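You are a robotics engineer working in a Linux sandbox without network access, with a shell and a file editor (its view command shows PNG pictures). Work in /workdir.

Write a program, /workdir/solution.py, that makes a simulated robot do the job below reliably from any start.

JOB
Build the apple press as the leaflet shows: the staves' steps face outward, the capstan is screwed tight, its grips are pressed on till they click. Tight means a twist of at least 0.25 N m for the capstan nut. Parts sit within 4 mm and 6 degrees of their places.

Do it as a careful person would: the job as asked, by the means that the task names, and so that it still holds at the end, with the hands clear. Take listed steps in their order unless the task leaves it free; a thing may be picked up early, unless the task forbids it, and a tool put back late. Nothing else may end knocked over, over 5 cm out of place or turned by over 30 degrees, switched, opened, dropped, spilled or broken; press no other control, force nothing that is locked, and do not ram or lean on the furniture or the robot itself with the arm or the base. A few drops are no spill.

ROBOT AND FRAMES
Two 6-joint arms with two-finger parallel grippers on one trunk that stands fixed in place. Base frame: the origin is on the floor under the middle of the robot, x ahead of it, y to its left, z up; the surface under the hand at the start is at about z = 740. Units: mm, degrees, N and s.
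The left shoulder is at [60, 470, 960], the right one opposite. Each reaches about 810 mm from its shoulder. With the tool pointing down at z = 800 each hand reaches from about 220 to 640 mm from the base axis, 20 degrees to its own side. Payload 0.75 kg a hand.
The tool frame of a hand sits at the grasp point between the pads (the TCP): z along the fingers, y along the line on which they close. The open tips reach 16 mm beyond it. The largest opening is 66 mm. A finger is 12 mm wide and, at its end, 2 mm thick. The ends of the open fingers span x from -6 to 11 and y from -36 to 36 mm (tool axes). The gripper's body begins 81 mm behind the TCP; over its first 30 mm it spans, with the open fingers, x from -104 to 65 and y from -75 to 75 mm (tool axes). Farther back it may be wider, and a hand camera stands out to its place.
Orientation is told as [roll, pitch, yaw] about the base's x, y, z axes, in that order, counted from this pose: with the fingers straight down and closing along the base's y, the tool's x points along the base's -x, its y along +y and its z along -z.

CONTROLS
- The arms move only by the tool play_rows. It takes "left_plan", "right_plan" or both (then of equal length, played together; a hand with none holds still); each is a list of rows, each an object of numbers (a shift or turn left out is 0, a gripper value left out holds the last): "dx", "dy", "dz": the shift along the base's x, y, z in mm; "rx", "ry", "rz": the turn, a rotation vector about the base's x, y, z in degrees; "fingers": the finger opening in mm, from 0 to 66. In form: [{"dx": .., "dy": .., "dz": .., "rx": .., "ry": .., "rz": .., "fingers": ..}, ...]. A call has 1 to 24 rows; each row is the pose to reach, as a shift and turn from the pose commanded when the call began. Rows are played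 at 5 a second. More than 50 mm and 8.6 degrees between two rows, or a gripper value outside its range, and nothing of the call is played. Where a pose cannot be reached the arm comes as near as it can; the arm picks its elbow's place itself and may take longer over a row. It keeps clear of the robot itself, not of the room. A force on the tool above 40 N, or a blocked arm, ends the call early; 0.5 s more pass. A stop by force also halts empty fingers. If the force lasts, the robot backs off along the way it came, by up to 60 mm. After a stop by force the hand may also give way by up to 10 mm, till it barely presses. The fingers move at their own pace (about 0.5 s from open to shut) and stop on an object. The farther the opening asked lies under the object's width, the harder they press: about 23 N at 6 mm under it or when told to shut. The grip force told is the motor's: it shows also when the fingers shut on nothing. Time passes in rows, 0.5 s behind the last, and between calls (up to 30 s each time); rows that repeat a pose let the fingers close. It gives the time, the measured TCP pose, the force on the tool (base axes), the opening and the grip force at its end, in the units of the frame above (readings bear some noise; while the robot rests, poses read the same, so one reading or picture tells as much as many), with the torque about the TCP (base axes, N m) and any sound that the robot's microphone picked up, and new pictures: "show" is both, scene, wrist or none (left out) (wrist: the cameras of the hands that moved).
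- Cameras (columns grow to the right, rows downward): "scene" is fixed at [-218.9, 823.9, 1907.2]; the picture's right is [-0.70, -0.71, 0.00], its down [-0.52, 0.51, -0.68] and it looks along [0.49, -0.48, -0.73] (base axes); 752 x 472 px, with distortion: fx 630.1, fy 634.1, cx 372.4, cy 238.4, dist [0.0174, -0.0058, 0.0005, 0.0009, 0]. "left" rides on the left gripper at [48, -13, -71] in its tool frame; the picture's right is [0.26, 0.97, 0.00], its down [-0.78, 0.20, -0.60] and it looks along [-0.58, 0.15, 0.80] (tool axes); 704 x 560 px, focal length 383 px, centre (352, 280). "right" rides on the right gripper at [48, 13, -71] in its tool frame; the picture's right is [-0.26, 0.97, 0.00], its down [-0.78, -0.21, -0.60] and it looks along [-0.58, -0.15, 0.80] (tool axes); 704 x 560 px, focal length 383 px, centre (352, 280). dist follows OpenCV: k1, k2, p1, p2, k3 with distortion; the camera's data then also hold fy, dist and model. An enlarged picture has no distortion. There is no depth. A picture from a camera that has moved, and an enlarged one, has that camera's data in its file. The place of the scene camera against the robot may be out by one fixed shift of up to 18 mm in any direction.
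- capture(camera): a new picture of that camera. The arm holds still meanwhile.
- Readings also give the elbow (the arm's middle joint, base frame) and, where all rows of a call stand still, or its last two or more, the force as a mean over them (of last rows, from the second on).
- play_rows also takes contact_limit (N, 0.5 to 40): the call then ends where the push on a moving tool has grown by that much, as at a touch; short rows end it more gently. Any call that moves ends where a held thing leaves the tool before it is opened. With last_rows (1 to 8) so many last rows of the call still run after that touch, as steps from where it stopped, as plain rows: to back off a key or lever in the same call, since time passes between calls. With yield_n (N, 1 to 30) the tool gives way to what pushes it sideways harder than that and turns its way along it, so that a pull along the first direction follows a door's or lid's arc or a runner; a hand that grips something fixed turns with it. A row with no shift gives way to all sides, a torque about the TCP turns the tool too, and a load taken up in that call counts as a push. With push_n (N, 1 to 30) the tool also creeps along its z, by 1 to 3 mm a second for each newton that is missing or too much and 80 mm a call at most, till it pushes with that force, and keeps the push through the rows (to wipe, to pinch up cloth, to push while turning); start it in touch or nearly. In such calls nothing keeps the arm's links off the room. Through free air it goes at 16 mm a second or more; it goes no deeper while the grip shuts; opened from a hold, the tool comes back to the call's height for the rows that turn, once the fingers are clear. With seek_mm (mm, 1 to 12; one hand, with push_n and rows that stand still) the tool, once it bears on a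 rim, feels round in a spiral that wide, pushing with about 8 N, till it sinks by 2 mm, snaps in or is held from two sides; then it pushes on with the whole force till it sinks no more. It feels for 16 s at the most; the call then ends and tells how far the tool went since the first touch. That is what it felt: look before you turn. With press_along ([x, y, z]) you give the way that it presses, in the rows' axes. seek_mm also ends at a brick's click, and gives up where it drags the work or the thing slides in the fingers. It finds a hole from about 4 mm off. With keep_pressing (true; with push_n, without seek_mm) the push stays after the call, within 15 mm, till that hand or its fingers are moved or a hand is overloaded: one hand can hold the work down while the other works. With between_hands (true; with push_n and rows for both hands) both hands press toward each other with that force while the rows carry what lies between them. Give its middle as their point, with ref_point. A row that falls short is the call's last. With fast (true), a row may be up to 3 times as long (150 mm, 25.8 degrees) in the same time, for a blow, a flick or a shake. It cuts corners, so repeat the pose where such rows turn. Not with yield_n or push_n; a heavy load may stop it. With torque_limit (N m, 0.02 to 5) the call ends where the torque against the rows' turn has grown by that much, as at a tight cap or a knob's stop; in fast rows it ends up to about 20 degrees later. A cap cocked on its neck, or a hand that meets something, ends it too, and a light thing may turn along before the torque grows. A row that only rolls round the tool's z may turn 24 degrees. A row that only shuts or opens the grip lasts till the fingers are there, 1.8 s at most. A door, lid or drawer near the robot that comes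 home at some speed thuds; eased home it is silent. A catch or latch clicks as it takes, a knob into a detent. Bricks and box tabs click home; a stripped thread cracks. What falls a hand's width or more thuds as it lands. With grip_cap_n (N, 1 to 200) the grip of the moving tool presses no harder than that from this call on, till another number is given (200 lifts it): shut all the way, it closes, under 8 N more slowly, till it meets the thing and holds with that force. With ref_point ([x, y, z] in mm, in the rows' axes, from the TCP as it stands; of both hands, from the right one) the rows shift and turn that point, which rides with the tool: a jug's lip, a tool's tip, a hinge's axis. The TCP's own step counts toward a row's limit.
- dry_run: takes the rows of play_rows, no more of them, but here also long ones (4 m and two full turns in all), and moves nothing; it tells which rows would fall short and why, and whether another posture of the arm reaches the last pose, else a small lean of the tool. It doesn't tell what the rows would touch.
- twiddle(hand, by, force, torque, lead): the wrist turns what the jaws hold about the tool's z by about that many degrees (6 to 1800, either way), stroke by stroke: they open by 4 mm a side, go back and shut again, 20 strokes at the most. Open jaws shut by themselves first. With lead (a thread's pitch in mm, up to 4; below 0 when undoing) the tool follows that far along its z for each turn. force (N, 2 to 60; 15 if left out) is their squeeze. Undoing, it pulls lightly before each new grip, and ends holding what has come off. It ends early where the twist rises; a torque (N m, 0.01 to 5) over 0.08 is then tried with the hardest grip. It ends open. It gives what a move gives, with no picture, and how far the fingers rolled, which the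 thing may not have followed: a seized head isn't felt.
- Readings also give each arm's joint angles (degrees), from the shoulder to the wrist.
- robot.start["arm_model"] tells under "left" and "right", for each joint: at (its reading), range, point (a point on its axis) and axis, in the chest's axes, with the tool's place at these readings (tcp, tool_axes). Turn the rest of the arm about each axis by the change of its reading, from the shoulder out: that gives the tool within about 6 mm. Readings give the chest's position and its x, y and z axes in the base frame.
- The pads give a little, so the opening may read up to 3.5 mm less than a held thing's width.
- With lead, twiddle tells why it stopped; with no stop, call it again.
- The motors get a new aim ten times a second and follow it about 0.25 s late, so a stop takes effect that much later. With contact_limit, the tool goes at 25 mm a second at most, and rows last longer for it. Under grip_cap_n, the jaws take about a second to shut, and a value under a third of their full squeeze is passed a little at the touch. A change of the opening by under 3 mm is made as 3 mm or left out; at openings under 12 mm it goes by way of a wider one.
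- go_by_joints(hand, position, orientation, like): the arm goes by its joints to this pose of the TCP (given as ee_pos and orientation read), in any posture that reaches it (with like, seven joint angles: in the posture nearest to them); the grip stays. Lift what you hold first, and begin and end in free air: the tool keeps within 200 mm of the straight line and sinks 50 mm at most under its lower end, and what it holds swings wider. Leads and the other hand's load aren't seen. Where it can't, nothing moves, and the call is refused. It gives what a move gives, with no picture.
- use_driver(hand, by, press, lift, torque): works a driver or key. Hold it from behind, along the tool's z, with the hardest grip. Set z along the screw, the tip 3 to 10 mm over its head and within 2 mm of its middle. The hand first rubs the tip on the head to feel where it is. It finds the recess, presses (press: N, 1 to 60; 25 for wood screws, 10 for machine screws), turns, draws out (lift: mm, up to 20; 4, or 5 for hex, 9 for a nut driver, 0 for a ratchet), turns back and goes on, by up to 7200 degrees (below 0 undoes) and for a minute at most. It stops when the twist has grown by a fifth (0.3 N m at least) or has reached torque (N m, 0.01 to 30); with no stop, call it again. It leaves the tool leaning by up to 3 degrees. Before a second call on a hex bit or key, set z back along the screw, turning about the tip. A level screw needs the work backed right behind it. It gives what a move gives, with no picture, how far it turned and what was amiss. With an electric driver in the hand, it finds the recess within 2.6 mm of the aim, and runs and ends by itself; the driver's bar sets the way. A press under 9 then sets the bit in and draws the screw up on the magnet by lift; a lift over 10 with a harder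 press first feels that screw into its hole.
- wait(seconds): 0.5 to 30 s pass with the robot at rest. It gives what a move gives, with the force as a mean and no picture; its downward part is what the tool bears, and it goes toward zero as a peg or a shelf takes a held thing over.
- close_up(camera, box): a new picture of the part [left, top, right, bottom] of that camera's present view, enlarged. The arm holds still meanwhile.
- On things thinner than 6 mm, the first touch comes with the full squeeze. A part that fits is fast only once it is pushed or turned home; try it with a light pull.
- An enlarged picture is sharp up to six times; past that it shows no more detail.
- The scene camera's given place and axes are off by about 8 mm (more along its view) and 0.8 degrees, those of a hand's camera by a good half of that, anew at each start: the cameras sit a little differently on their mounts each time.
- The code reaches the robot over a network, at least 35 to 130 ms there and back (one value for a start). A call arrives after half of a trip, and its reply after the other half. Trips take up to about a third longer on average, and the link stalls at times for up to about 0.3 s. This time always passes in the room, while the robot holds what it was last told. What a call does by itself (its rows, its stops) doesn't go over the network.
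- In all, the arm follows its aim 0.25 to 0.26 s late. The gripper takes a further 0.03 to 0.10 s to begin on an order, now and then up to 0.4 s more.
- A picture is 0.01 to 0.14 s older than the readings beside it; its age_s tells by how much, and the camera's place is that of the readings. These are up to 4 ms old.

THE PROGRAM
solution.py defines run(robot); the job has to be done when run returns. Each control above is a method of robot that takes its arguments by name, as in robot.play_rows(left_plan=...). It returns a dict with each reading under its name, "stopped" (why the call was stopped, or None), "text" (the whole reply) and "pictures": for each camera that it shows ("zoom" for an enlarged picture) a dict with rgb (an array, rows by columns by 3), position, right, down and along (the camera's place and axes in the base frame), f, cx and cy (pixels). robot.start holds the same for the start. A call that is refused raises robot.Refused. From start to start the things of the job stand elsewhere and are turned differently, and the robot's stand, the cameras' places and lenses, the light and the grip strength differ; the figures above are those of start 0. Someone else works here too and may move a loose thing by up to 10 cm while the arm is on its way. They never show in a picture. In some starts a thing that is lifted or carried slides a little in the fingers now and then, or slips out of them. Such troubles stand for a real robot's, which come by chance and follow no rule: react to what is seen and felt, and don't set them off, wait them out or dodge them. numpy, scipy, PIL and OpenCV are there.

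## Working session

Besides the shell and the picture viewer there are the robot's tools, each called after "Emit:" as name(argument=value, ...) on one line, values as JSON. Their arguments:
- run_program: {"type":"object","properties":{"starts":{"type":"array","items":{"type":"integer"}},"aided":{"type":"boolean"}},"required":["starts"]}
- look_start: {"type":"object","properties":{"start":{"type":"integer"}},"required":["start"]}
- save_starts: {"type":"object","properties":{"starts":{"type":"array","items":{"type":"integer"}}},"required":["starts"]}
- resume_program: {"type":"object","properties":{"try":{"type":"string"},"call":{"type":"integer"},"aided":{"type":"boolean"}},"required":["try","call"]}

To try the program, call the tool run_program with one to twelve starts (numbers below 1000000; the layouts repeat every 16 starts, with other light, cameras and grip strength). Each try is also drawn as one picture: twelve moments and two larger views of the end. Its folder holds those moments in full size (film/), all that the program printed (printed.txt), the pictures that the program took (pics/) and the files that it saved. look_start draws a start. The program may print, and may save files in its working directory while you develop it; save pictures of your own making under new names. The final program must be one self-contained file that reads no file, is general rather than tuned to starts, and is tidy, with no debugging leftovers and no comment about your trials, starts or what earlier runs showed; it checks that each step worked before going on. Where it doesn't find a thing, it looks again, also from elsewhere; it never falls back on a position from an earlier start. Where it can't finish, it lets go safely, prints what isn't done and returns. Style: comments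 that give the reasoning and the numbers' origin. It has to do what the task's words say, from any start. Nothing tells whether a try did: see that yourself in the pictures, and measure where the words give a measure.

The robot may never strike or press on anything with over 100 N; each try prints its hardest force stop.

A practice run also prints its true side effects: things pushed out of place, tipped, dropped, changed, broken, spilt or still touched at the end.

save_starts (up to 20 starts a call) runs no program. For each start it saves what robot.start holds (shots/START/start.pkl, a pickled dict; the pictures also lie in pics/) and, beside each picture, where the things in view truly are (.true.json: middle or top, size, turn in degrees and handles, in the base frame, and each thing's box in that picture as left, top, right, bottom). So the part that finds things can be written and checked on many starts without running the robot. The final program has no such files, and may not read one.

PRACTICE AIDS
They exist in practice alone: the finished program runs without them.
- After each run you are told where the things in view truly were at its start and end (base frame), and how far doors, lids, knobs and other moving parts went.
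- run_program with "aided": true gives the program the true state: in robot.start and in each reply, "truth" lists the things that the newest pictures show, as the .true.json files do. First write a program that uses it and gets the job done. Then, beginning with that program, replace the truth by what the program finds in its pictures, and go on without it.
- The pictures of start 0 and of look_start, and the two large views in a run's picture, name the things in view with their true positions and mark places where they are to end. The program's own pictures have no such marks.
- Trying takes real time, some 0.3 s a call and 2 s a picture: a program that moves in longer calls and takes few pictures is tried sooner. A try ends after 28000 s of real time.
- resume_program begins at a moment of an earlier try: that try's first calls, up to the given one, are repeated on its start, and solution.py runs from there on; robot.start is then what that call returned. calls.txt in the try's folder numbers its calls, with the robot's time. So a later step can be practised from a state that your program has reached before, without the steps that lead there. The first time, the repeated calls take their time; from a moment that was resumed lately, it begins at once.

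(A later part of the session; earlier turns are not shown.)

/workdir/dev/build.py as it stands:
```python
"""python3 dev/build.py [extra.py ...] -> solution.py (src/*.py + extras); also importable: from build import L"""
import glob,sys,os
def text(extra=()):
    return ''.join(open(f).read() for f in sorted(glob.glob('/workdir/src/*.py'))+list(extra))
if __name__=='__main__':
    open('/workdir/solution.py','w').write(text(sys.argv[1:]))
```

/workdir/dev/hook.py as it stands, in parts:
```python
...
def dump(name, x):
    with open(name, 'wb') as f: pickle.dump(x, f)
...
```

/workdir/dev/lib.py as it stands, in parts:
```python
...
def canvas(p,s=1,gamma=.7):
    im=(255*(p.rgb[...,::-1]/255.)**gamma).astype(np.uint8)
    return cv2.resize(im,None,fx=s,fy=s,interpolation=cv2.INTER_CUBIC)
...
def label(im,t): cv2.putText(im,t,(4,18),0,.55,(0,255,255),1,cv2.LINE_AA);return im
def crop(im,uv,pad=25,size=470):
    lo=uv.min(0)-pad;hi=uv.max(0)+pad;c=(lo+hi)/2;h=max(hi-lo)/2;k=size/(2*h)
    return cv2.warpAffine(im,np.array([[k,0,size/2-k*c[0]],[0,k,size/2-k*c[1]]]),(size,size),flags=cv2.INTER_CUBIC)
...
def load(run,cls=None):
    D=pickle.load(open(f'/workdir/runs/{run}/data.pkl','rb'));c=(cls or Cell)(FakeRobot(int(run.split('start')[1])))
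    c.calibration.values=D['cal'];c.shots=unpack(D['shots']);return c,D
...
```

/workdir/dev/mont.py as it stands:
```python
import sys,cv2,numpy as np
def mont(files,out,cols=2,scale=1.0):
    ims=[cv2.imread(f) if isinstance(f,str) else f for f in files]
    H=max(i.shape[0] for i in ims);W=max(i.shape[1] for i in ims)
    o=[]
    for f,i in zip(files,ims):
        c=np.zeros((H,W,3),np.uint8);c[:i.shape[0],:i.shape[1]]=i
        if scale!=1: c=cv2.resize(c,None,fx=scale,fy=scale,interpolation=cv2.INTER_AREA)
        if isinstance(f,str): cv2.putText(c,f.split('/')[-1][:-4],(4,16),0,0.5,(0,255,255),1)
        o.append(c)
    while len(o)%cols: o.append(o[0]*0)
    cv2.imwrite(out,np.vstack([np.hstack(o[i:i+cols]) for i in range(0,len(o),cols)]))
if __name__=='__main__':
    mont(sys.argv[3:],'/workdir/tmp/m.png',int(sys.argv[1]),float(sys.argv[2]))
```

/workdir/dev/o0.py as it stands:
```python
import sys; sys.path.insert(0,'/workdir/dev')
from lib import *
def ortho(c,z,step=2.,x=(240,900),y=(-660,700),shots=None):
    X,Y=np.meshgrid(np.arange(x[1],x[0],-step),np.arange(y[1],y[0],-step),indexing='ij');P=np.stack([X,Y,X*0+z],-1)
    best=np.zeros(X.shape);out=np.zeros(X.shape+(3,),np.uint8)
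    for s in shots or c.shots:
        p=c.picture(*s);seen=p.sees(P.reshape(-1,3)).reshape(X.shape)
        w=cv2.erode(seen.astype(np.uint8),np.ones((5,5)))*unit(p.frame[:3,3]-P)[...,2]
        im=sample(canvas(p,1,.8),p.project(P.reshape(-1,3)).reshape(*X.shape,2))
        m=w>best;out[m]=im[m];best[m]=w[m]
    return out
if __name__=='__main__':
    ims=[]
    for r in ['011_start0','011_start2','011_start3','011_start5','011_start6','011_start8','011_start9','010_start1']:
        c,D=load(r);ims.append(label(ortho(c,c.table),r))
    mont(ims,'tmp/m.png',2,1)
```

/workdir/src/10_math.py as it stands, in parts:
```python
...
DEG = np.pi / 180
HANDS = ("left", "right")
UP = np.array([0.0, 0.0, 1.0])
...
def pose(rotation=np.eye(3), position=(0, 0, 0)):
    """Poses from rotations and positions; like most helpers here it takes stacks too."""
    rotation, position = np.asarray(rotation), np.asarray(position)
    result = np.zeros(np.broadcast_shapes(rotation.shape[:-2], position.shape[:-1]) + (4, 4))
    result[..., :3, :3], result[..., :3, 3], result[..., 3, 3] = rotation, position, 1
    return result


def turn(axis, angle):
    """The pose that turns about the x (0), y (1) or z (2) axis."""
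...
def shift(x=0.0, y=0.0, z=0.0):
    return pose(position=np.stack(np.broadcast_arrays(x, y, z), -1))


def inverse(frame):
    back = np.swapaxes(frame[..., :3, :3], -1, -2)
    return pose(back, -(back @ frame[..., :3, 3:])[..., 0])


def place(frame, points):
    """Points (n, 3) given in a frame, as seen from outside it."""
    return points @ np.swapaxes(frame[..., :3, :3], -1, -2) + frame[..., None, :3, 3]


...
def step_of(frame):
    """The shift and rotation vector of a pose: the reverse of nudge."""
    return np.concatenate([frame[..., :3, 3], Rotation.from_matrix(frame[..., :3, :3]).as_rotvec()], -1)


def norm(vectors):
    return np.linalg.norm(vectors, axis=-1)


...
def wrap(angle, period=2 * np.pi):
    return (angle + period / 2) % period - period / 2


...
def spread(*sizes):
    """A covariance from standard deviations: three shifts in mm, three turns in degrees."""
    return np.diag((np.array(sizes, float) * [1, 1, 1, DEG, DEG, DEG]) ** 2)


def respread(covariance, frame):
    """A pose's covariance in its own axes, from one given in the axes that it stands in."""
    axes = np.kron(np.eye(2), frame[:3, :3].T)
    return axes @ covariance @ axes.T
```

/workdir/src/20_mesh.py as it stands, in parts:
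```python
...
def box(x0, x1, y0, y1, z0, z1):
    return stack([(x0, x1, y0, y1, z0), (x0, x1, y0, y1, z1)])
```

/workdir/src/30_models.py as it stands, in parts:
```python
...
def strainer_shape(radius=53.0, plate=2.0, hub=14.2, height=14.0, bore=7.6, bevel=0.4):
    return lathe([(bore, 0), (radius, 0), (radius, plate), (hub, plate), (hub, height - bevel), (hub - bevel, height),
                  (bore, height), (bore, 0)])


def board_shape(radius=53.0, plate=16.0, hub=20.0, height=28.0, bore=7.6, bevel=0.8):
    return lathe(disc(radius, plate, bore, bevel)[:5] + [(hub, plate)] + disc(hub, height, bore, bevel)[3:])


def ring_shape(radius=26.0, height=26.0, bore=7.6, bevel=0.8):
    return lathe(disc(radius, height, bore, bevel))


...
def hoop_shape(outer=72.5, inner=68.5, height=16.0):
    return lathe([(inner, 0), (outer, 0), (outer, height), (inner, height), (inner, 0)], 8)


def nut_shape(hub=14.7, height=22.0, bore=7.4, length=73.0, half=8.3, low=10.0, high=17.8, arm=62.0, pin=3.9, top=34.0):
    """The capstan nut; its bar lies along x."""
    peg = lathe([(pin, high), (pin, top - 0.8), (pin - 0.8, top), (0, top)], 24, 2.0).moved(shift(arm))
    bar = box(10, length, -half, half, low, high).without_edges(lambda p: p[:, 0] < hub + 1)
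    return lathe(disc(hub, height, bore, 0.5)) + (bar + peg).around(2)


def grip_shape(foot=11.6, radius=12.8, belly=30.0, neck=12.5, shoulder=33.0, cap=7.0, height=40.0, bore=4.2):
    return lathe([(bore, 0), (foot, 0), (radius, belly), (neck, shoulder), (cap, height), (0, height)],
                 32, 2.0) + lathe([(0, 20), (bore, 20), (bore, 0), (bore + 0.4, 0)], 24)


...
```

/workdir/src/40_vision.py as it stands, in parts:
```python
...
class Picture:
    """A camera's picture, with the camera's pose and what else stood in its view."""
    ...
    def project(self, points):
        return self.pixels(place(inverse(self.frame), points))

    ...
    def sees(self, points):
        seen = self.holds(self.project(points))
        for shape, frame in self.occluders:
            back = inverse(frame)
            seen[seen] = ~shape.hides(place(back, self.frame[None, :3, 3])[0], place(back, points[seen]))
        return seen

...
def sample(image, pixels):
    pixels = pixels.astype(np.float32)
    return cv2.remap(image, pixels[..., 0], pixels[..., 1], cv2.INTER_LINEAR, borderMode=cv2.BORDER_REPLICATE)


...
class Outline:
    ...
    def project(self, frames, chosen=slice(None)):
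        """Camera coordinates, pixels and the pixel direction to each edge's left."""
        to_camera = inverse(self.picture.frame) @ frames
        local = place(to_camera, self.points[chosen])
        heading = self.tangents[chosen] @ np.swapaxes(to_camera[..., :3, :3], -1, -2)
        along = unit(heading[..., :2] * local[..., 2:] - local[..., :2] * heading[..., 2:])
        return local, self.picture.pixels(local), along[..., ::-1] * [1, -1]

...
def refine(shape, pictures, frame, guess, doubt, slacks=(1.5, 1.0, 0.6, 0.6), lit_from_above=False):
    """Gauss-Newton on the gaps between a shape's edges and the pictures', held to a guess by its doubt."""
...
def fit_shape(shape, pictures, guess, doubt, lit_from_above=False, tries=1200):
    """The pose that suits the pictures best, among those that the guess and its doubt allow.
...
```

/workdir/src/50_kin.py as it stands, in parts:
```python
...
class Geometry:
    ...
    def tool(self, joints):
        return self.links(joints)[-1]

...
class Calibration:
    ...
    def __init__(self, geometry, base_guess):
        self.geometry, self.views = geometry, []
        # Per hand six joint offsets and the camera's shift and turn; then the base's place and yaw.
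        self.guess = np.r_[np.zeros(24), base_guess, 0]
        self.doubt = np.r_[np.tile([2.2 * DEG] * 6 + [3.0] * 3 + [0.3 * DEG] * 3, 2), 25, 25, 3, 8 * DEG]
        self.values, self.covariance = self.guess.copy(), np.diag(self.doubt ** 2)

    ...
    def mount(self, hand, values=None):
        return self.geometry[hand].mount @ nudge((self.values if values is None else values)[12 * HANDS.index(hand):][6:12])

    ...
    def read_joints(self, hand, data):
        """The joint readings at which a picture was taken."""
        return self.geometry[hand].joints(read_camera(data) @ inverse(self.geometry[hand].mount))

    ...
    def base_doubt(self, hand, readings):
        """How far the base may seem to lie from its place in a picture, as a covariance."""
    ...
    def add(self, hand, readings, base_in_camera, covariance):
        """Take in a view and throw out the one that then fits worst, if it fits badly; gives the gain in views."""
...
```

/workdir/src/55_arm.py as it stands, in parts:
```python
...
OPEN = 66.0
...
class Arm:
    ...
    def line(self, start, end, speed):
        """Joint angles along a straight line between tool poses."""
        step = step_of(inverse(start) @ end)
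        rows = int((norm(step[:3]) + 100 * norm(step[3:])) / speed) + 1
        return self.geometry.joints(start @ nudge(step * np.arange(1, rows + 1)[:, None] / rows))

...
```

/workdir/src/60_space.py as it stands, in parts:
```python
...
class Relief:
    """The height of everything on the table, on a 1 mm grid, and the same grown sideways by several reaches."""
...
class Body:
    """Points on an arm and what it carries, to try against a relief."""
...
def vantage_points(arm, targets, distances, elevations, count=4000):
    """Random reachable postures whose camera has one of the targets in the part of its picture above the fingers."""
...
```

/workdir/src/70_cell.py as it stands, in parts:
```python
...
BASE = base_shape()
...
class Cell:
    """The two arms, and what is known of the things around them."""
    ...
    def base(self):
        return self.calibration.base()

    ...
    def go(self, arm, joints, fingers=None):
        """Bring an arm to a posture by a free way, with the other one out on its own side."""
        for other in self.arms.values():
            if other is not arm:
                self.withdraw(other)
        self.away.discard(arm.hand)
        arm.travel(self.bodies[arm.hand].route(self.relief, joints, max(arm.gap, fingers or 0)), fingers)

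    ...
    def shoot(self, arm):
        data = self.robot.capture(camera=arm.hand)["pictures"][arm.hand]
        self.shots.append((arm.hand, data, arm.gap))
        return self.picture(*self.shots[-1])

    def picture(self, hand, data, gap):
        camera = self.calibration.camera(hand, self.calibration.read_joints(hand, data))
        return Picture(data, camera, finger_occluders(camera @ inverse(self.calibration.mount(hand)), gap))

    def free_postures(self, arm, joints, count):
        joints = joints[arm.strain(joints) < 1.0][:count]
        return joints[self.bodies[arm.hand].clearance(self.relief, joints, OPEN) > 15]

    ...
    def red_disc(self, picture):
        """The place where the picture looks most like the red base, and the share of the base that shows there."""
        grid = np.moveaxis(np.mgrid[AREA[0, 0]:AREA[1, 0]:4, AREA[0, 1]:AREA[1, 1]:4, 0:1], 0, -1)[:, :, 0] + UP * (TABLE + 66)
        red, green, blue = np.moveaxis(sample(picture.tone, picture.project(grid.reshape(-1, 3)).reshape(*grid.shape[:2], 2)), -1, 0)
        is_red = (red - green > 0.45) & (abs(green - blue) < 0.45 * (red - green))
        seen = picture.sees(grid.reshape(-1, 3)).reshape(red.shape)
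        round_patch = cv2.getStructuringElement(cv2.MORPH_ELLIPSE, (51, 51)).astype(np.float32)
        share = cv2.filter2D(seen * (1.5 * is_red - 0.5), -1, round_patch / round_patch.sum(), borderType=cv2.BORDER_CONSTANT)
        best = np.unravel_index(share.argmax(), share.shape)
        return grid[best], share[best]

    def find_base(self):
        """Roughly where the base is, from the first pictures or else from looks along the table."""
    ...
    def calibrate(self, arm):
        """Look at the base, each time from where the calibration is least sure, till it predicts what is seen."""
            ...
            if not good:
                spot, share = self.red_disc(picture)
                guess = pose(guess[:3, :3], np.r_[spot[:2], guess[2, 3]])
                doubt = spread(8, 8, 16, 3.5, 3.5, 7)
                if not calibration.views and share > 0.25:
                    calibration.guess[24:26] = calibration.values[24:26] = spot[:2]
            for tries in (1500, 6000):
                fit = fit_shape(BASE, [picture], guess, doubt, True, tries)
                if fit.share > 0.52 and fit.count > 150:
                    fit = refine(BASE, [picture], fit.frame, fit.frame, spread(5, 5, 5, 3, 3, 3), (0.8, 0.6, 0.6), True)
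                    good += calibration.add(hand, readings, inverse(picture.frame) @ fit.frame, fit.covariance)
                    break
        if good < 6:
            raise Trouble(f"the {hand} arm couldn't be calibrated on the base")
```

View /workdir/tmp/m.png

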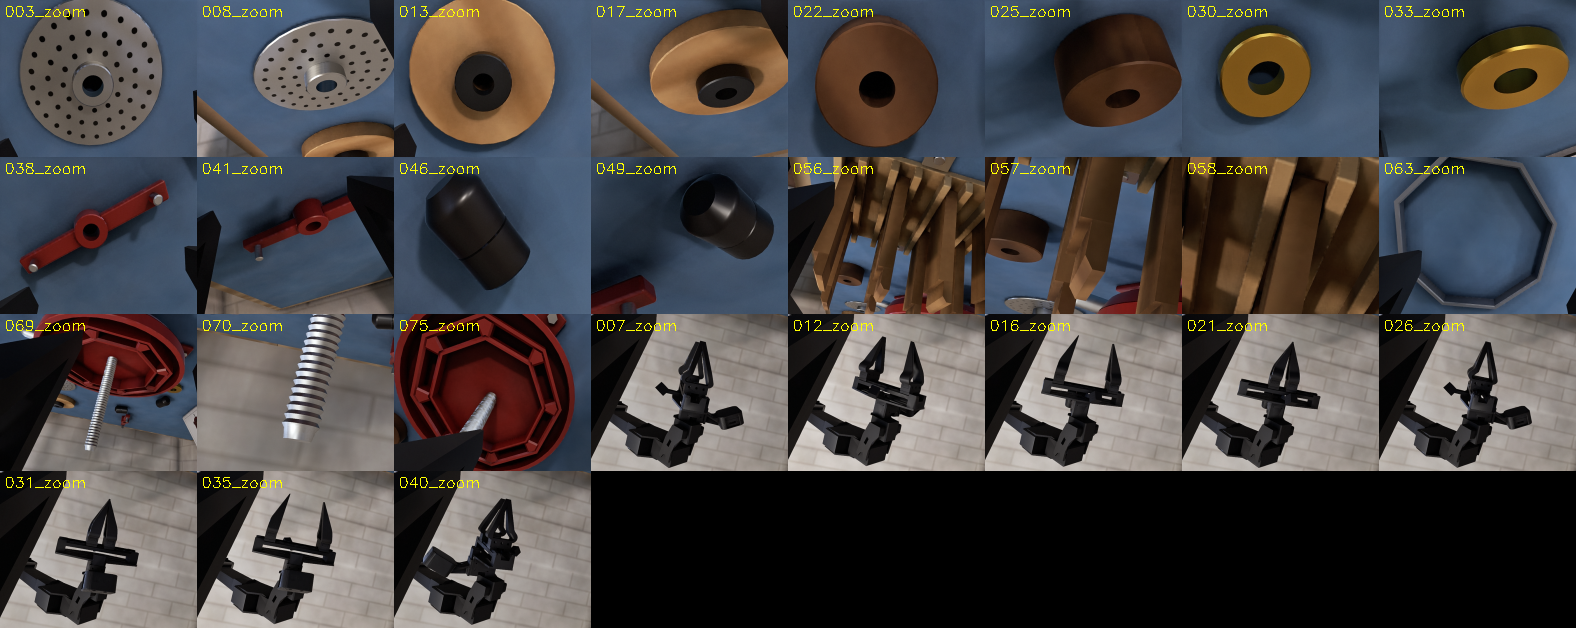

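```bash
cd /workdir; cat > dev/r0.py <<'E'
import sys; sys.path.insert(0,'/workdir/dev')
from lib import *
RK={0:(365,400),1:(365,300),2:(365,300),3:(365,400),5:(415,250),6:(365,200),8:(415,150),9:(415,450)}
ims=[]
for r in ['011_start0','011_start2','011_start3','011_start5','011_start6','011_start8','011_start9','010_start1']:
    c,D=load(r);R=c.base@shift(-120,250,-51.1+6)
    pts=place(R,np.array([[x,y,z] for x in(-95,95) for y in (-90,90) for z in (0,105)],float))
    cand=[]
    for s in c.shots:
        p=c.picture(*s);cand.append((p.sees(pts).sum()-norm(p.frame[:3,3]-R[:3,3])/200,p))
    p=max(cand,key=lambda t:t[0])[1]
    ims.append(label(crop(canvas(p,1,.75),p.project(pts),0,470),r))
mont(ims,'tmp/m.png',4,1)
E
python3 dev/r0.py
```

```text
(no output)
```

View /workdir/tmp/m.png

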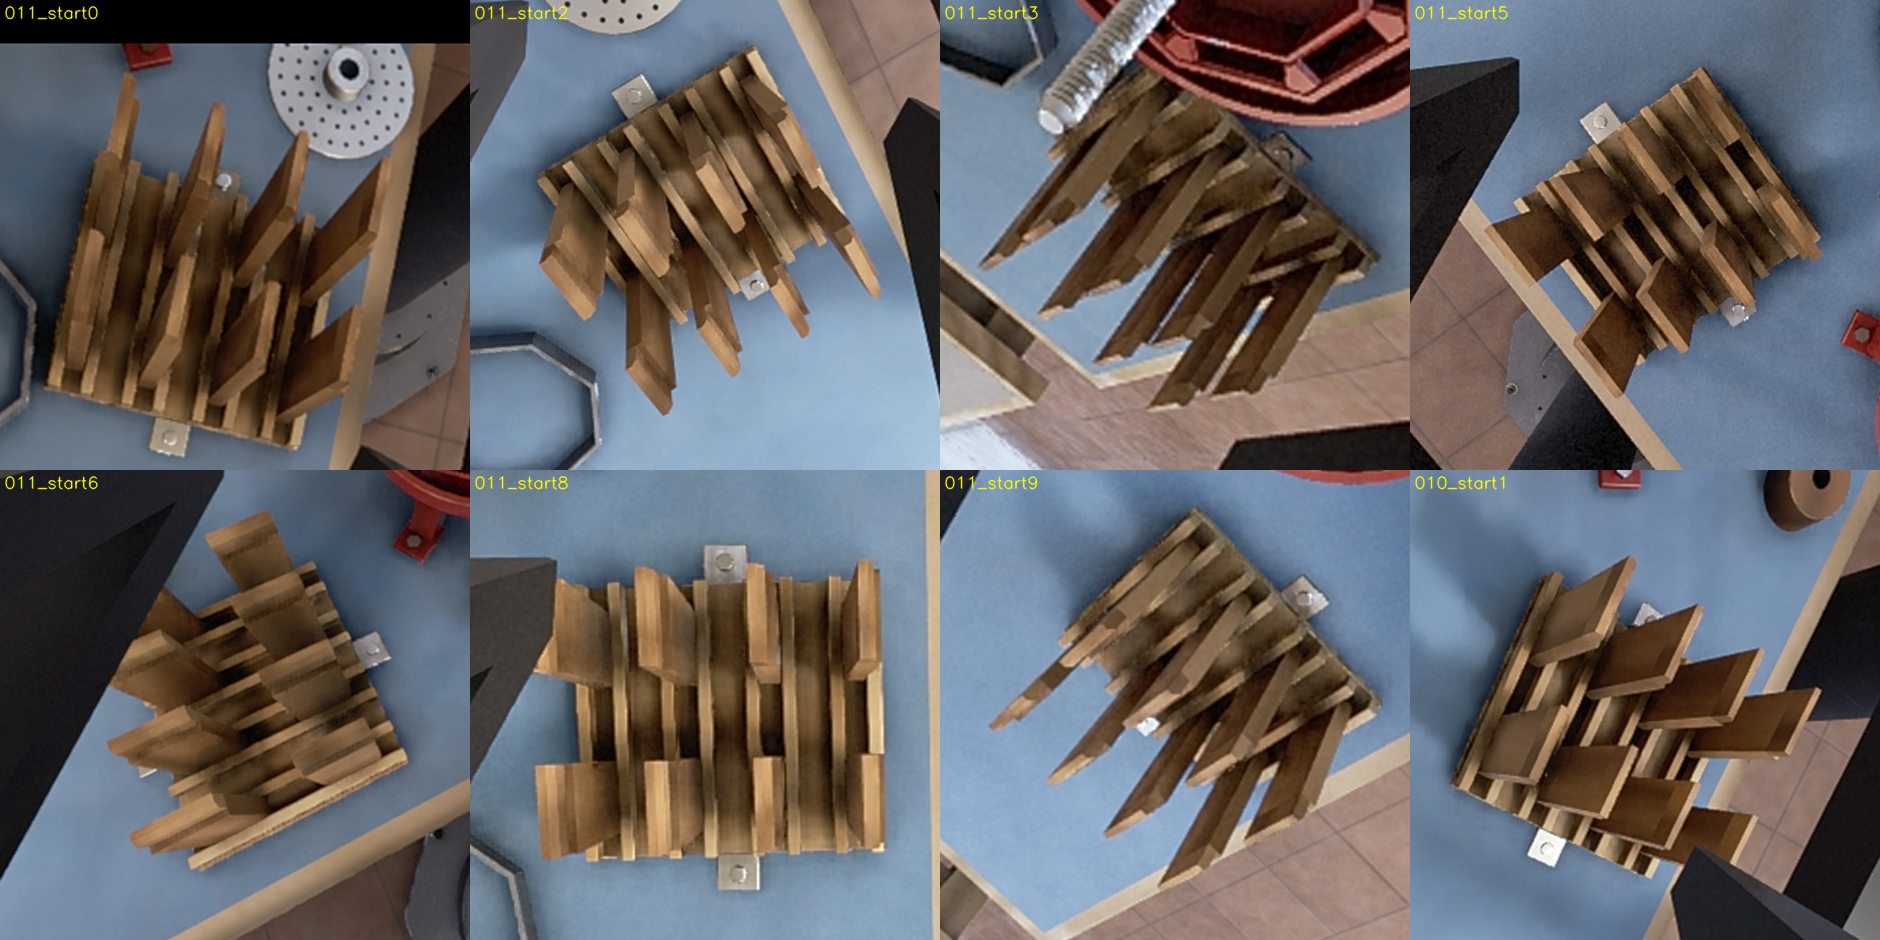

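View /workdir/runs/005_start1/pics/056_zoom.png

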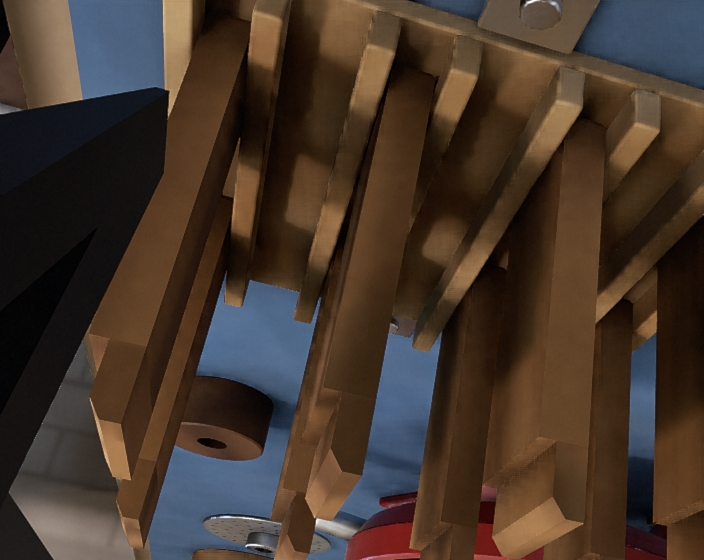

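```bash
cd /workdir; cat > dev/col0.py <<'E'
import sys,json; sys.path.insert(0,'/workdir/dev')
from lib import *
def truth(n):
    out={}
    for f in glob.glob(f'shots/{n%16}/pics/*.true.json'):
        d=json.load(open(f))
        for t in (d if isinstance(d,list) else d.get('things',d)): out[(t['name'],round(t['centre'][0]),round(t['centre'][1]))]=t
    return list(out.values())
RUNS=['011_start0','011_start2','011_start3','011_start5','011_start6','011_start8','011_start9','010_start1']
def ring(r,z,n=12): a=np.arange(n)*2*np.pi/n; return np.c_[r*np.cos(a),r*np.sin(a),a*0+z]
if __name__=='__main__':
  K={'strainer plate':(strainer_shape(),{'strainer':ring(48,2)}),'pressing board':(board_shape(),{'board':ring(42,16),'bhub':ring(14,28)}),'spacer block':(ring_shape(),{'spacer':ring(17,26)}),'thrust collar':(ring_shape(19,9),{'collar':ring(13,9)}),
   'basket hoop':(hoop_shape(),{'hoop':ring(70.5,16,8)}),'capstan nut':(nut_shape(),{'nut':np.array([[x,0,17.8] for x in(-45,-35,-25,25,35,45)])}),'capstan grip':(grip_shape(),{'grip':np.array([[-9,y,z] for y in(-4,0,4) for z in(8,16,24)],float)})}
  stats={};GT={}
  for r in RUNS:
    c,D=load(r);T=truth(int(r.split('start')[1]));P=[c.picture(*s) for s in c.shots]
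    for p in P: p.occluders+= [(BASE,c.base)]
    rack=np.mean([t['centre'] for t in T if t['name']=='stave'],0);rack=np.round((rack[:2]-[15,0])/50)*50+[15,0]
    M=c.base@shift(-rack[0]-120,-rack[1]+250,-791.1)
    grid=np.moveaxis(np.mgrid[285:780:20,-610:600:20,0:1],0,-1).reshape(-1,3)+UP*c.table
    for p in P:
        s=p.sees(grid);v=sample(p.colour,p.project(grid[s])[None])[0];b=v[:,1]-v[:,0];p.ref=np.median(v[b>np.quantile(b,.8)-.2],0);stats.setdefault('REF',[]).append(p.ref)
    GT[r]=[]
    for t in T:
        if t['name'] not in K: continue
        S,marks=K[t['name']];G=M@shift(*t['centre'][:2],740)@turn(2,t['yaw']*DEG)
        ps=sorted([p for p in P if p.sees(place(G,ring(20,20))).all()],key=lambda p:norm(p.frame[:3,3]-G[:3,3]))
        if not ps: continue
        if 'grip' in t['name']:
            fits=[fit_shape(S,ps[:3],g,respread(spread(4,4,1,.5,.5,8),g)) for g in [G@turn(2,k*np.pi/2)@shift(z=12.4)@turn(1,88*DEG)@shift(z=-20) for k in range(4)]];f=max(fits,key=lambda f:f.share)
        else: f=fit_shape(S,ps[:3],G,spread(4,4,1,.2,.2,3))
        print(r,t['name'],len(ps),'%.2f'%f.share,(place(f.frame,S.middle[None])[0]-G[:3,3]),[round(x.share,2) for x in fits] if 'grip' in t['name'] else '');GT[r].append((t['name'],f.frame))
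        for p in ps:
            if norm(p.frame[:3,3]-G[:3,3])<560:
              for k,pts in marks.items():
                w=place(f.frame,pts);s=p.sees(w)
                if s.sum()>3: stats.setdefault(k,[]).append(np.median(sample(p.colour,p.project(w[s])[None])[0],0)-p.ref)
  for k,v in stats.items(): print(k,len(v),np.quantile(v,[0,.05,.5,.95,1],axis=0).T.tolist().__repr__() if 0 else [q for q in np.quantile(v,[0,.05,.5,.95,1],axis=0).T])
  pickle.dump((stats,GT),open('tmp/col.pkl','wb'))
E
python3 dev/col0.py
```

```text
011_start0 strainer plate 7 0.62 [-0.06  2.32  6.84] 
011_start0 pressing board 5 0.53 [-4.37 -1.25 13.69] 
011_start0 spacer block 9 0.72 [-0.13 -1.04 14.22] 
011_start0 spacer block 5 0.67 [ 1.67  1.45 14.8 ] 
011_start0 thrust collar 6 0.69 [1.72 0.16 4.65] 
011_start0 basket hoop 6 0.67 [-2.76  0.31 10.12] 
011_start0 capstan nut 10 0.58 [ 1.46  0.93 17.16] 
011_start0 capstan grip 6 0.47 [ 1.89  0.87 12.25] [np.float64(0.41), np.float64(0.24), np.float64(0.47), np.float64(0.23)]
011_start2 strainer plate 11 0.72 [1.31 1.   6.11] 
011_start2 pressing board 10 0.75 [-2.04  0.08 15.58] 
011_start2 spacer block 8 0.75 [-1.64  0.55 13.98] 
011_start2 spacer block 12 0.67 [-0.8  -0.38 13.52] 
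011_start2 thrust collar 15 0.69 [-0.97  0.12  4.52] 
011_start2 basket hoop 7 0.58 [ 1.86  1.17 10.51] 
011_start2 capstan nut 11 0.59 [-1.96 -0.58 18.92] 
011_start2 capstan grip 6 0.55 [-2.31  0.92 15.16] [np.float64(0.42), np.float64(0.34), np.float64(0.55), np.float64(0.29)]
011_start3 strainer plate 8 0.64 [-1.49  1.74  6.  ] 
011_start3 pressing board 8 0.63 [ 0.49  1.37 15.73] 
011_start3 spacer block 9 0.70 [ 0.08  0.78 14.15] 
011_start3 spacer block 6 0.67 [-1.53  0.19 14.04] 
011_start3 thrust collar 10 0.75 [0.03 0.68 4.92] 
011_start3 basket hoop 11 0.56 [-1.05  1.11  8.89] 
011_start3 capstan nut 3 0.65 [ 2.2   2.72 18.47] 
011_start3 capstan grip 7 0.62 [ 0.53  2.44 13.86] [np.float64(0.45), np.float64(0.25), np.float64(0.62), np.float64(0.26)]
011_start5 strainer plate 9 0.75 [-0.45 -0.87  8.22] 
011_start5 pressing board 7 0.76 [-0.93 -0.99 14.01] 
011_start5 spacer block 4 0.80 [-0.42 -0.05 14.46] 
011_start5 spacer block 5 0.65 [-0.84 -1.11 15.42] 
011_start5 thrust collar 6 0.77 [-1.17 -0.13  4.81] 
011_start5 basket hoop 10 0.59 [ 1.29 -0.32  7.69] 
011_start5 capstan nut 7 0.66 [-0.2  -0.29 17.16] 
011_start5 capstan grip 6 0.68 [-0.08 -0.64 13.97] [np.float64(0.47), np.float64(0.35), np.float64(0.68), np.float64(0.32)]
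011_start6 strainer plate 8 0.74 [-1.47 -0.16  6.63] 
011_start6 pressing board 11 0.73 [-0.2  -0.05 14.97] 
011_start6 spacer block 14 0.78 [ 0.51  0.36 13.81] 
011_start6 spacer block 10 0.75 [ 0.22  0.57 13.96] 
011_start6 thrust collar 7 0.73 [0.54 0.3  5.25] 
011_start6 basket hoop 7 0.57 [ 2.52 -0.1  10.52] 
011_start6 capstan nut 8 0.63 [-0.51 -0.62 18.27] 
011_start6 capstan grip 5 0.71 [ 2.01 -0.33 12.59] [np.float64(0.61), np.float64(0.3), np.float64(0.71), np.float64(0.29)]
011_start8 strainer plate 10 0.70 [-0.94  0.41  8.04] 
011_start8 pressing board 4 0.70 [-2.34  0.13 16.5 ] 
011_start8 spacer block 6 0.71 [-0.38  0.47 15.36] 
011_start8 spacer block 2 0.73 [-3.49 -1.13 14.06] 
011_start8 thrust collar 10 0.66 [ 0.48 -1.35  5.03] 
011_start8 basket hoop 9 0.68 [0.54 0.14 9.8 ] 
011_start8 capstan nut 8 0.61 [ 0.94 -2.24 17.37] 
011_start8 capstan grip 1 0.72 [-0.4   1.56 12.36] [np.float64(0.45), np.float64(0.16), np.float64(0.72), np.float64(0.18)]
011_start9 strainer plate 6 0.74 [-1.47  0.59  8.59] 
011_start9 pressing board 4 0.70 [-1.39 -0.17 16.04] 
011_start9 spacer block 14 0.64 [-1.19  0.71 13.39] 
011_start9 spacer block 4 0.68 [-0.91 -0.53 11.98] 
011_start9 thrust collar 4 0.55 [-1.17 -0.1   6.81] 
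011_start9 basket hoop 18 0.61 [-0.28  0.47 10.41] 
011_start9 capstan nut 16 0.54 [-0.86 -0.11 18.21] 
011_start9 capstan grip 6 0.63 [-1.25 -0.45 11.92] [np.float64(0.49), np.float64(0.29), np.float64(0.63), np.float64(0.26)]
010_start1 strainer plate 7 0.64 [ 3.05 -1.7   8.66] 
010_start1 pressing board 3 0.70 [ 3.69 -1.04 16.1 ] 
010_start1 spacer block 11 0.61 [-0.58 -2.35 13.21] 
010_start1 spacer block 9 0.76 [ 1.04  0.08 12.08] 
010_start1 thrust collar 13 0.62 [1.83 1.01 5.  ] 
010_start1 basket hoop 8 0.78 [-4.29  1.69  8.63] 
010_start1 capstan nut 11 0.66 [ 3.61 -0.9  17.78] 
010_start1 capstan grip 9 0.69 [ 3.07 -0.63 12.57] [np.float64(0.47), np.float64(0.25), np.float64(0.69), np.float64(0.35)]
REF 179 [array([-0.29, -0.28, -0.22,  0.01,  0.02]), array([0.06, 0.07, 0.21, 0.26, 0.28]), array([4.28, 4.39, 4.61, 4.78, 4.98])]
strainer 56 [array([0.15, 0.2 , 0.27, 0.31, 0.32]), array([-0.34, -0.32, -0.26, -0.14, -0.1 ]), array([-0.01,  0.09,  0.36,  0.8 ,  0.92])]
board 29 [array([0.42, 0.45, 0.51, 0.54, 0.54]), array([-0.68, -0.67, -0.63, -0.56, -0.51]), array([-0.02,  0.01,  0.24,  0.35,  0.39])]
bhub 29 [array([0.16, 0.18, 0.26, 0.35, 0.36]), array([-0.36, -0.36, -0.23, -0.08, -0.04]), array([-1.2 , -1.19, -0.74,  0.01,  0.2 ])]
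spacer 105 [array([0.45, 0.48, 0.62, 0.68, 0.7 ]), array([-0.73, -0.7 , -0.6 , -0.43, -0.4 ]), array([-0.88, -0.75, -0.4 , -0.09,  0.01])]
collar 51 [array([0.24, 0.3 , 0.56, 0.61, 0.63]), array([-1.52, -1.4 , -1.21, -0.79, -0.6 ]), array([-0.61, -0.43, -0.22,  0.66,  0.78])]
hoop 24 [array([0.11, 0.18, 0.22, 0.24, 0.25]), array([-0.19, -0.18, -0.16, -0.08, -0.05]), array([-0.39, -0.34, -0.08,  0.12,  0.15])]
nut 44 [array([0.79, 1.22, 1.29, 1.42, 1.44]), array([-0.46, -0.44, -0.38, -0.34, -0.31]), array([-0.75, -0.73, -0.62, -0.46,  0.05])]
grip 24 [array([0.28, 0.29, 0.34, 0.42, 0.43]), array([-0.36, -0.34, -0.29, -0.24, -0.19]), array([-1.72, -1.5 , -1.31, -0.76, -0.28])]
```

```bash
cd /workdir; cat > dev/o1.py <<'E'
import sys; sys.path.insert(0,'/workdir/dev')
from o0 import *
ims=[]
for r in ['011_start0','011_start9']:
    c,D=load(r)
    im=ortho(c,0,3.,(0,1300),(-1000,1100))
    for y in range(-1000,1100,100): cv2.putText(im,str(y),(int((1100-y)/3)-8,430),0,.3,(0,255,255));cv2.line(im,(int((1100-y)/3),415),(int((1100-y)/3),420),(0,255,255))
    ims.append(label(im,r+' floor'))
    im=ortho(c,c.table,3.,(0,1300),(-1000,1100))
    for x in range(0,1300,100): cv2.putText(im,str(x),(0,int((1300-x)/3)+3),0,.3,(0,255,255))
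    for y in range(-1000,1100,100): cv2.putText(im,str(y),(int((1100-y)/3)-8,430),0,.3,(0,255,255));cv2.line(im,(int((1100-y)/3),415),(int((1100-y)/3),420),(0,255,255))
    ims.append(label(im,r+' table'));print(c.base[:3,3])
mont(ims,'tmp/m.png',2,1)
E
python3 dev/o1.py
```

```text
[478.39 144.67 788.93]
[537.7  197.68 788.9 ]
```

View /workdir/tmp/m.png

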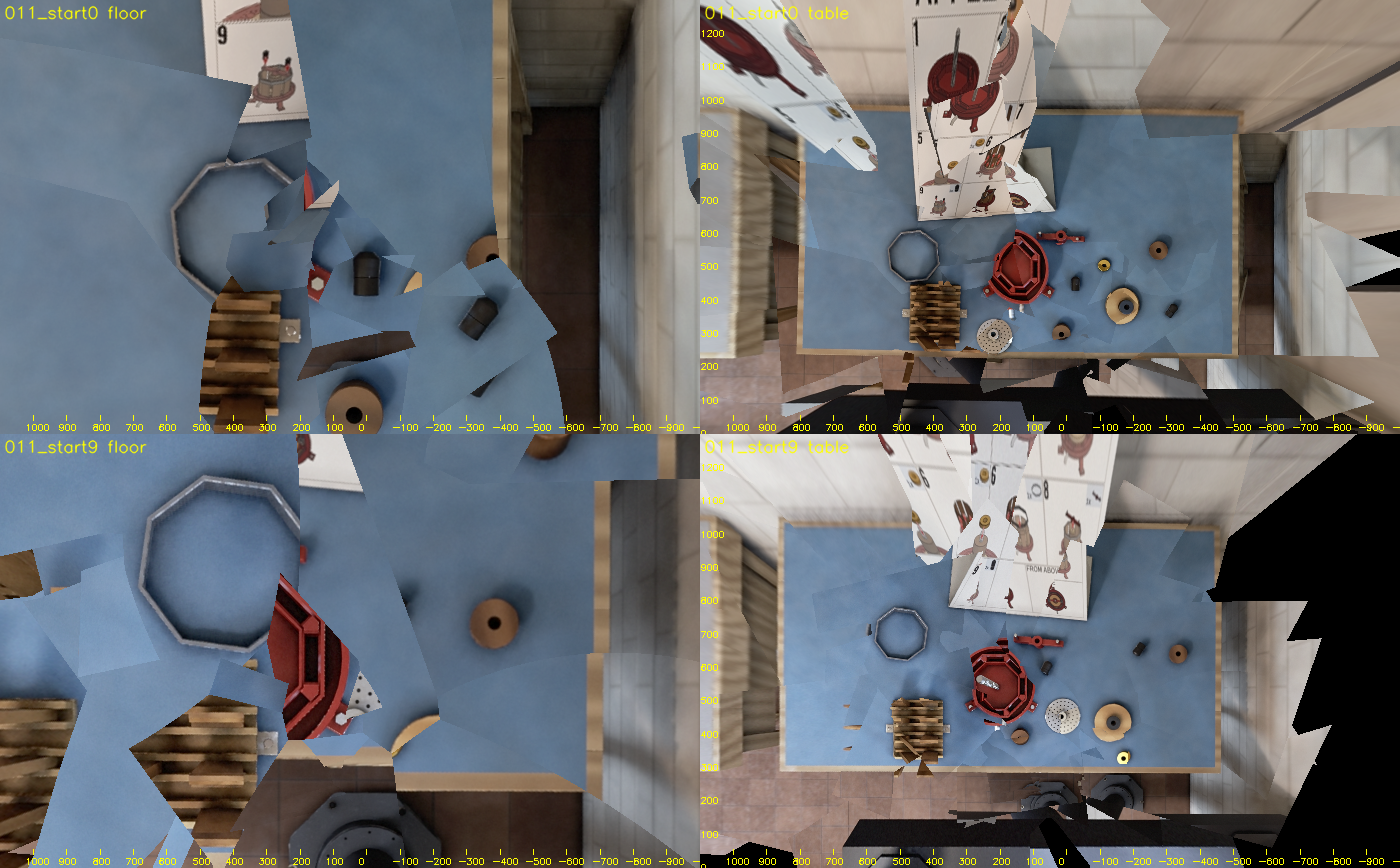

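```bash
cd /workdir; python3 - <<'E'
s=open('src/70_cell.py').read()
s=s.replace('''        red, green, blue = np.moveaxis(sample(picture.tone, picture.project(grid.reshape(-1, 3)).reshape(*grid.shape[:2], 2)), -1, 0)
        is_red = (red - green > 0.45) & (abs(green - blue) < 0.45 * (red - green))
''','''        red, blue, _ = np.moveaxis(sample(picture.colour, picture.project(grid.reshape(-1, 3)).reshape(*grid.shape[:2], 2)), -1, 0)
        is_red = (red > 0.6) & (abs(blue) < 0.45 * red)
''')
open('src/70_cell.py','w').write(s)
s=open('src/50_kin.py').read()
s=s.replace("np.tile([2.2 * DEG] * 6 + [3.0] * 3 + [0.3 * DEG] * 3, 2)","np.tile(np.r_[np.array([1.5, 0.8, 0.8, 2.5, 2.2, 2.5]) * DEG, [3.0] * 3, [0.3 * DEG] * 3], 2)")
open('src/50_kin.py','w').write(s)
E
cat > dev/c2.py <<'E'
import sys; sys.path.insert(0,'/workdir/dev')
from lib import *
for r in sys.argv[1:]:
  c,D=load(r);cal=c.calibration;cal.values=cal.guess.copy();print(r,(D['cal']/np.r_[np.tile([DEG]*6+[1]*3+[DEG]*3,2),1,1,1,DEG]))
  good=dict(left=0,right=0)
  for s in c.shots[:22]:
    hand=s[0]
    if good[hand]>=7: continue
    p=c.picture(*s);rd=cal.read_joints(hand,s[1]);guess,doubt=c.base,cal.base_doubt(hand,rd)
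    if not good[hand]:
        spot,share=c.red_disc(p);guess=pose(guess[:3,:3],np.r_[spot[:2],guess[2,3]]);doubt=spread(8,8,16,3.5,3.5,7)
        if not cal.views: cal.guess[24:26]=cal.values[24:26]=spot[:2]
    t=time.time()
    for tries in (1500,6000):
        fit=fit_shape(BASE,[p],guess,doubt,True,tries);a=None
        if fit.share>.55 and fit.count>150:
            f=refine(BASE,[p],fit.frame,fit.frame,spread(5,5,5,3,3,3),(.8,.6,.6),True);a=cal.add(hand,rd,inverse(p.frame)@f.frame,f.covariance);good[hand]+=a;break
    print(hand,tries,'%.2f'%fit.share,fit.count,a,step_of(inverse(guess)@fit.frame)/U,'%.1fs'%(time.time()-t))
E
python3 dev/c2.py 011_start11 011_start9
```

```text
011_start11 [  0.63   0.08   0.13  -5.14   0.98   0.35   0.37   0.3    1.65   0.37  -0.05  -0.03   0.3    0.63   0.27  -1.97   2.7   -3.82   0.07   1.2    0.26   0.03   0.    -0.09 472.59  87.85 787.32  -1.39]
left 1500 0.81 410 1 [-6.08  2.98 11.38  1.96 -4.85 -1.95] 0.3s
left 1500 0.77 405 1 [-11.8   -8.46  -2.58  -0.21   1.46  -1.44] 0.3s
left 1500 0.74 408 1 [ 0.37  1.25 -0.56  0.32  0.16  0.18] 0.3s
left 1500 0.77 409 1 [-1.06  2.68 -2.52  0.03 -0.04 -0.21] 0.2s
left 1500 0.78 407 1 [ 0.03 -0.1   0.23 -0.03 -0.01 -0.  ] 0.2s
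left 1500 0.86 407 1 [ 0.11 -0.06  0.88  0.04  0.01 -0.02] 0.2s
left 1500 0.82 413 1 [ 0.05  0.35  0.16 -0.05  0.02 -0.01] 0.2s
right 1500 0.67 409 1 [-2.47 -8.32 18.45  1.95  1.96 -4.99] 0.4s
right 1500 0.56 403 1 [-4.54  1.02 -1.01 -0.33 -0.09  0.67] 0.4s
right 1500 0.70 409 1 [-0.38  0.18 -0.09 -0.05 -0.05  0.09] 0.2s
right 1500 0.67 399 1 [ 2.06 -0.05  0.96  0.09 -0.16  0.01] 0.2s
right 1500 0.67 408 1 [ 0.72 -0.01  0.93 -0.07 -0.01  0.05] 0.2s
right 1500 0.69 411 1 [-0.03 -0.12 -0.19  0.02 -0.   -0.  ] 0.2s
right 1500 0.68 406 1 [ 0.47 -0.21  0.17 -0.    0.01  0.  ] 0.2s
011_start9 [ -0.13   0.08   0.08  -0.54  -1.32  -2.75   0.76   1.86   0.47  -0.11  -0.01  -0.08  -0.37  -0.06   0.5    0.12  -0.44   2.61  -3.41  -1.29   1.1    0.45  -0.37  -0.18 537.7  197.68 788.9   -0.29]
left 1500 0.74 421 1 [ 3.25  2.08 -4.6   1.75  0.47 -2.98] 0.3s
left 1500 0.72 413 1 [13.54  4.41  6.23  0.09 -1.93  0.69] 0.3s
left 1500 0.69 408 1 [ 0.82  3.12 -0.01  0.47 -0.04  0.39] 0.3s
left 1500 0.70 408 1 [ 0.34 -0.17  0.42  0.1  -0.04 -0.  ] 0.2s
left 1500 0.67 410 1 [ 0.54  0.05  0.36  0.07 -0.04 -0.05] 0.2s
left 1500 0.69 407 1 [ 0.05  0.22  0.32  0.04 -0.04  0.01] 0.2s
left 1500 0.68 410 1 [ 0.   -0.01  0.12  0.06 -0.03  0.02] 0.1s
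right 1500 0.60 414 1 [-1.4   1.71  3.11  0.04 -1.36  4.1 ] 0.3s
right 1500 0.60 408 1 [-1.3   0.93  0.87  0.11 -0.03 -0.44] 0.2s
right 1500 0.61 409 1 [ 7.62 -3.88  1.11  0.29 -0.33 -0.49] 0.2s
right 1500 0.63 415 1 [ 4.43 -1.8   1.78  0.09 -0.32 -0.38] 0.2s
right 1500 0.58 414 1 [-0.88  0.95  0.25 -0.03 -0.02  0.11] 0.2s
right 1500 0.66 411 1 [-0.24  0.18 -0.22 -0.03  0.02  0.  ] 0.2s
right 1500 0.59 409 1 [-0.05  0.59  0.24 -0.01 -0.02  0.01] 0.2s
```

```bash
cd /workdir; sed -i 's/fit.share > 0.52 and/fit.share > 0.5 and/' src/70_cell.py
cat > dev/hook.py <<'E'


# ======== development harness (not part of the final program)
import pickle, time, traceback, os, io
np.set_printoptions(precision=2, suppress=True, linewidth=200)
LOG = []
U6 = np.array([1, 1, 1, DEG, DEG, DEG])
class Spy:
    def __init__(s, robot, n=0):
        s._r = robot; s.n = n; s.start = robot.start; s.Refused = robot.Refused; s.truth = {}; s.last = None; s.time = 0
    def __getattr__(s, name):
        f = getattr(s._r, name)
        def call(**kw):
            r = f(**kw); s.n += 1; s.last = r; s.time = r.get('time', s.time)
            LOG.append(dict(n=s.n, name=name, kw=kw, r={k: v for k, v in r.items() if k != 'pictures'}))
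            odd = [l for l in r.get('text', '').split('\n') if 'short' in l or 'sound' in l or 'heard' in l]
            if r.get('stopped') or odd: print('  #%d' % s.n, name, r.get('stopped'), odd)
            return r
        return call
class Pk(pickle.Pickler):
    def persistent_id(s, o):
        if isinstance(o, Spy): return ('robot',)
        if isinstance(o, type) and globals().get(o.__name__) is o: return ('g', o.__name__)
        if type(o).__name__ == 'Kind': return ('kind', o.name)
        if isinstance(o, (Relief, Body)): return ('none',)
        if isinstance(o, Picture): return ('pic', dict(rgb=cv2.imencode('.png', o.rgb)[1].tobytes(), f=o.focal, cx=o.centre[0] + .5, cy=o.centre[1] + .5), o.frame)
        if isinstance(o, np.ndarray) and o.dtype == np.uint8 and o.ndim == 3: return ('im', cv2.imencode('.png', o)[1].tobytes())
class Upk(pickle.Unpickler):
    robot = None
    def persistent_load(s, p):
        dec = lambda b: cv2.imdecode(np.frombuffer(b, np.uint8), 1)
        if p[0] == 'robot': return s.robot
        if p[0] == 'g': return globals()[p[1]]
        if p[0] == 'kind': return KINDS[p[1]]
        if p[0] == 'im': return dec(p[1])
        if p[0] == 'pic': return Picture({**p[1], 'rgb': dec(p[1]['rgb'])}, p[2])
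def dump(name, x):
    with open(name, 'wb') as f: Pk(f).dump(x)
def undump(name, robot=None):
    u = Upk(open(name, 'rb')); u.robot = robot; return u.load()
def checkpoint(c, tag=''):
    dump('ck_%03d.pkl' % c.robot.n, c); print('checkpoint', c.robot.n, tag)
def restore(robot, path):
    robot.n = int(path[-7:-4]) if robot else 0; c = undump(path, robot); c.bodies = {h: Body(a) for h, a in c.arms.items()}
    if hasattr(c, 'remap'): c.remap()
    return c
E
cat > dev/m2.py <<'E'
def run(robot):
    robot = Spy(robot); c = Cell(robot); Z = []
    try:
        spot = c.find_base()
        c.calibration.guess[24:26] = c.calibration.values[24:26] = spot[:2]
        for h in sorted(HANDS, key=lambda h: norm(c.arms[h].geometry.shoulder - spot)): c.calibrate(c.arms[h])
        arm = c.arms['left']; M = c.base @ shift(-485, -150, -791.1)
        c.unknown = [(BASE, c.base), (box(265, 465, 300, 500, 740, 860), M), (box(630, 1000, -50, 480, 740, 1020), M), (box(200, 1000, -800, 800, 740, 780), M)]
        c.relief = Relief(c.table, c.unknown)
        def view(target, dist, el, bearing, half):
            target = place(M, np.array([target], float))[0]
            q = vantage_points(arm, target, dist, el, 20000); eye = (arm.geometry.tool(q) @ c.calibration.mount('left'))[:, :3, 3] - target
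            q = q[np.argsort(abs(wrap(np.arctan2(eye[:, 1], eye[:, 0]) - bearing * DEG)))]
            q = c.free_postures(arm, q, 200); c.go(arm, q[0], OPEN); p = c.shoot(arm)
            uv = p.project(target[None])[0]; h = half * p.focal / norm(p.frame[:3, 3] - target)
            bx = [max(uv[0] - h * 1.257, 0), max(uv[1] - h, 0), min(uv[0] + h * 1.257, 704), min(uv[1] + h, 560)]
            d = robot.close_up(camera='left', box=[int(v) for v in bx])['pictures']['zoom']; c.shots.append(('left', d, arm.gap))
        view((296, 440, 835), (150, 190), (25, 35), 100, 35)
        view((296, 440, 835), (150, 190), (40, 50), 150, 35)
        view((434, 440, 835), (150, 190), (35, 45), 60, 35)
        view((365, 400, 790), (250, 290), (45, 55), 110, 100)
        view((365, 400, 790), (250, 290), (75, 88), 110, 100)
        view((533, 467, 748), (200, 250), (35, 45), 110, 70)
        view((533, 467, 748), (200, 250), (80, 88), 110, 80)
        view((533, 400, 748), (180, 220), (45, 55), 90, 30)
        view((485, 150, 790), (230, 270), (30, 38), 180, 110)
        view((485, 150, 800), (230, 270), (55, 65), 135, 90)
        checkpoint(c)
    except Exception: traceback.print_exc(); checkpoint(c)
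E
python3 dev/build.py dev/hook.py dev/m2.py
```

```text
(no output)
```

Emit:
run_program(starts=[0], aided=true)

```text
start 0: the program ran to its end; ended at 258 s after 91 calls; force stops 0; side effects: none; picture: runs/012_start0/film.png
truly, at the start (base frame, mm): strainer plate middle [299.0, 220.0, 747.0], turned 135.0 degrees; pressing board middle [392.0, -161.0, 754.0], turned -76.0 degrees; spacer block middle [314.0, 22.0, 753.0], turned 87.0 degrees; spacer block middle [560.0, -266.0, 753.0], turned 31.0 degrees; thrust collar middle [512.0, -105.0, 744.0], turned 137.0 degrees; stave middle [296.0, 440.0, 798.0], turned -90.0 degrees; stave middle [296.0, 360.0, 798.0], turned -90.0 degrees; stave middle [342.0, 440.0, 798.0], turned -90.0 degrees; stave middle [342.0, 360.0, 798.0], turned -90.0 degrees; stave middle [388.0, 440.0, 798.0], turned -90.0 degrees; stave middle [388.0, 360.0, 798.0], turned -90.0 degrees; stave middle [434.0, 440.0, 798.0], turned -90.0 degrees; stave middle [434.0, 360.0, 798.0], turned -90.0 degrees; basket hoop middle [533.0, 467.0, 748.0], turned -173.0 degrees; capstan nut middle [591.0, 20.0, 757.0], turned -89.0 degrees; capstan grip middle [379.0, -309.0, 753.0], turned 144.0 degrees
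truly, at the end (base frame, mm): strainer plate middle [299.0, 220.0, 747.0], turned 135.0 degrees; pressing board middle [392.0, -161.0, 754.0], turned -76.0 degrees; spacer block middle [314.0, 22.0, 753.0], turned 87.0 degrees; spacer block middle [560.0, -266.0, 753.0], turned 31.0 degrees; thrust collar middle [512.0, -105.0, 744.0], turned 137.0 degrees; stave middle [296.0, 440.0, 798.0], turned -90.0 degrees; stave middle [296.0, 360.0, 798.0], turned -90.0 degrees; stave middle [342.0, 440.0, 798.0], turned -90.0 degrees; stave middle [342.0, 360.0, 798.0], turned -90.0 degrees; stave middle [388.0, 440.0, 798.0], turned -90.0 degrees; stave middle [388.0, 360.0, 798.0], turned -90.0 degrees; stave middle [434.0, 440.0, 798.0], turned -90.0 degrees; stave middle [434.0, 360.0, 798.0], turned -90.0 degrees; basket hoop middle [533.0, 467.0, 748.0], turned -173.0 degrees; capstan nut middle [591.0, 20.0, 757.0], turned -89.0 degrees; capstan grip middle [379.0, -309.0, 753.0], turned 144.0 degrees
checkpoint 91
```

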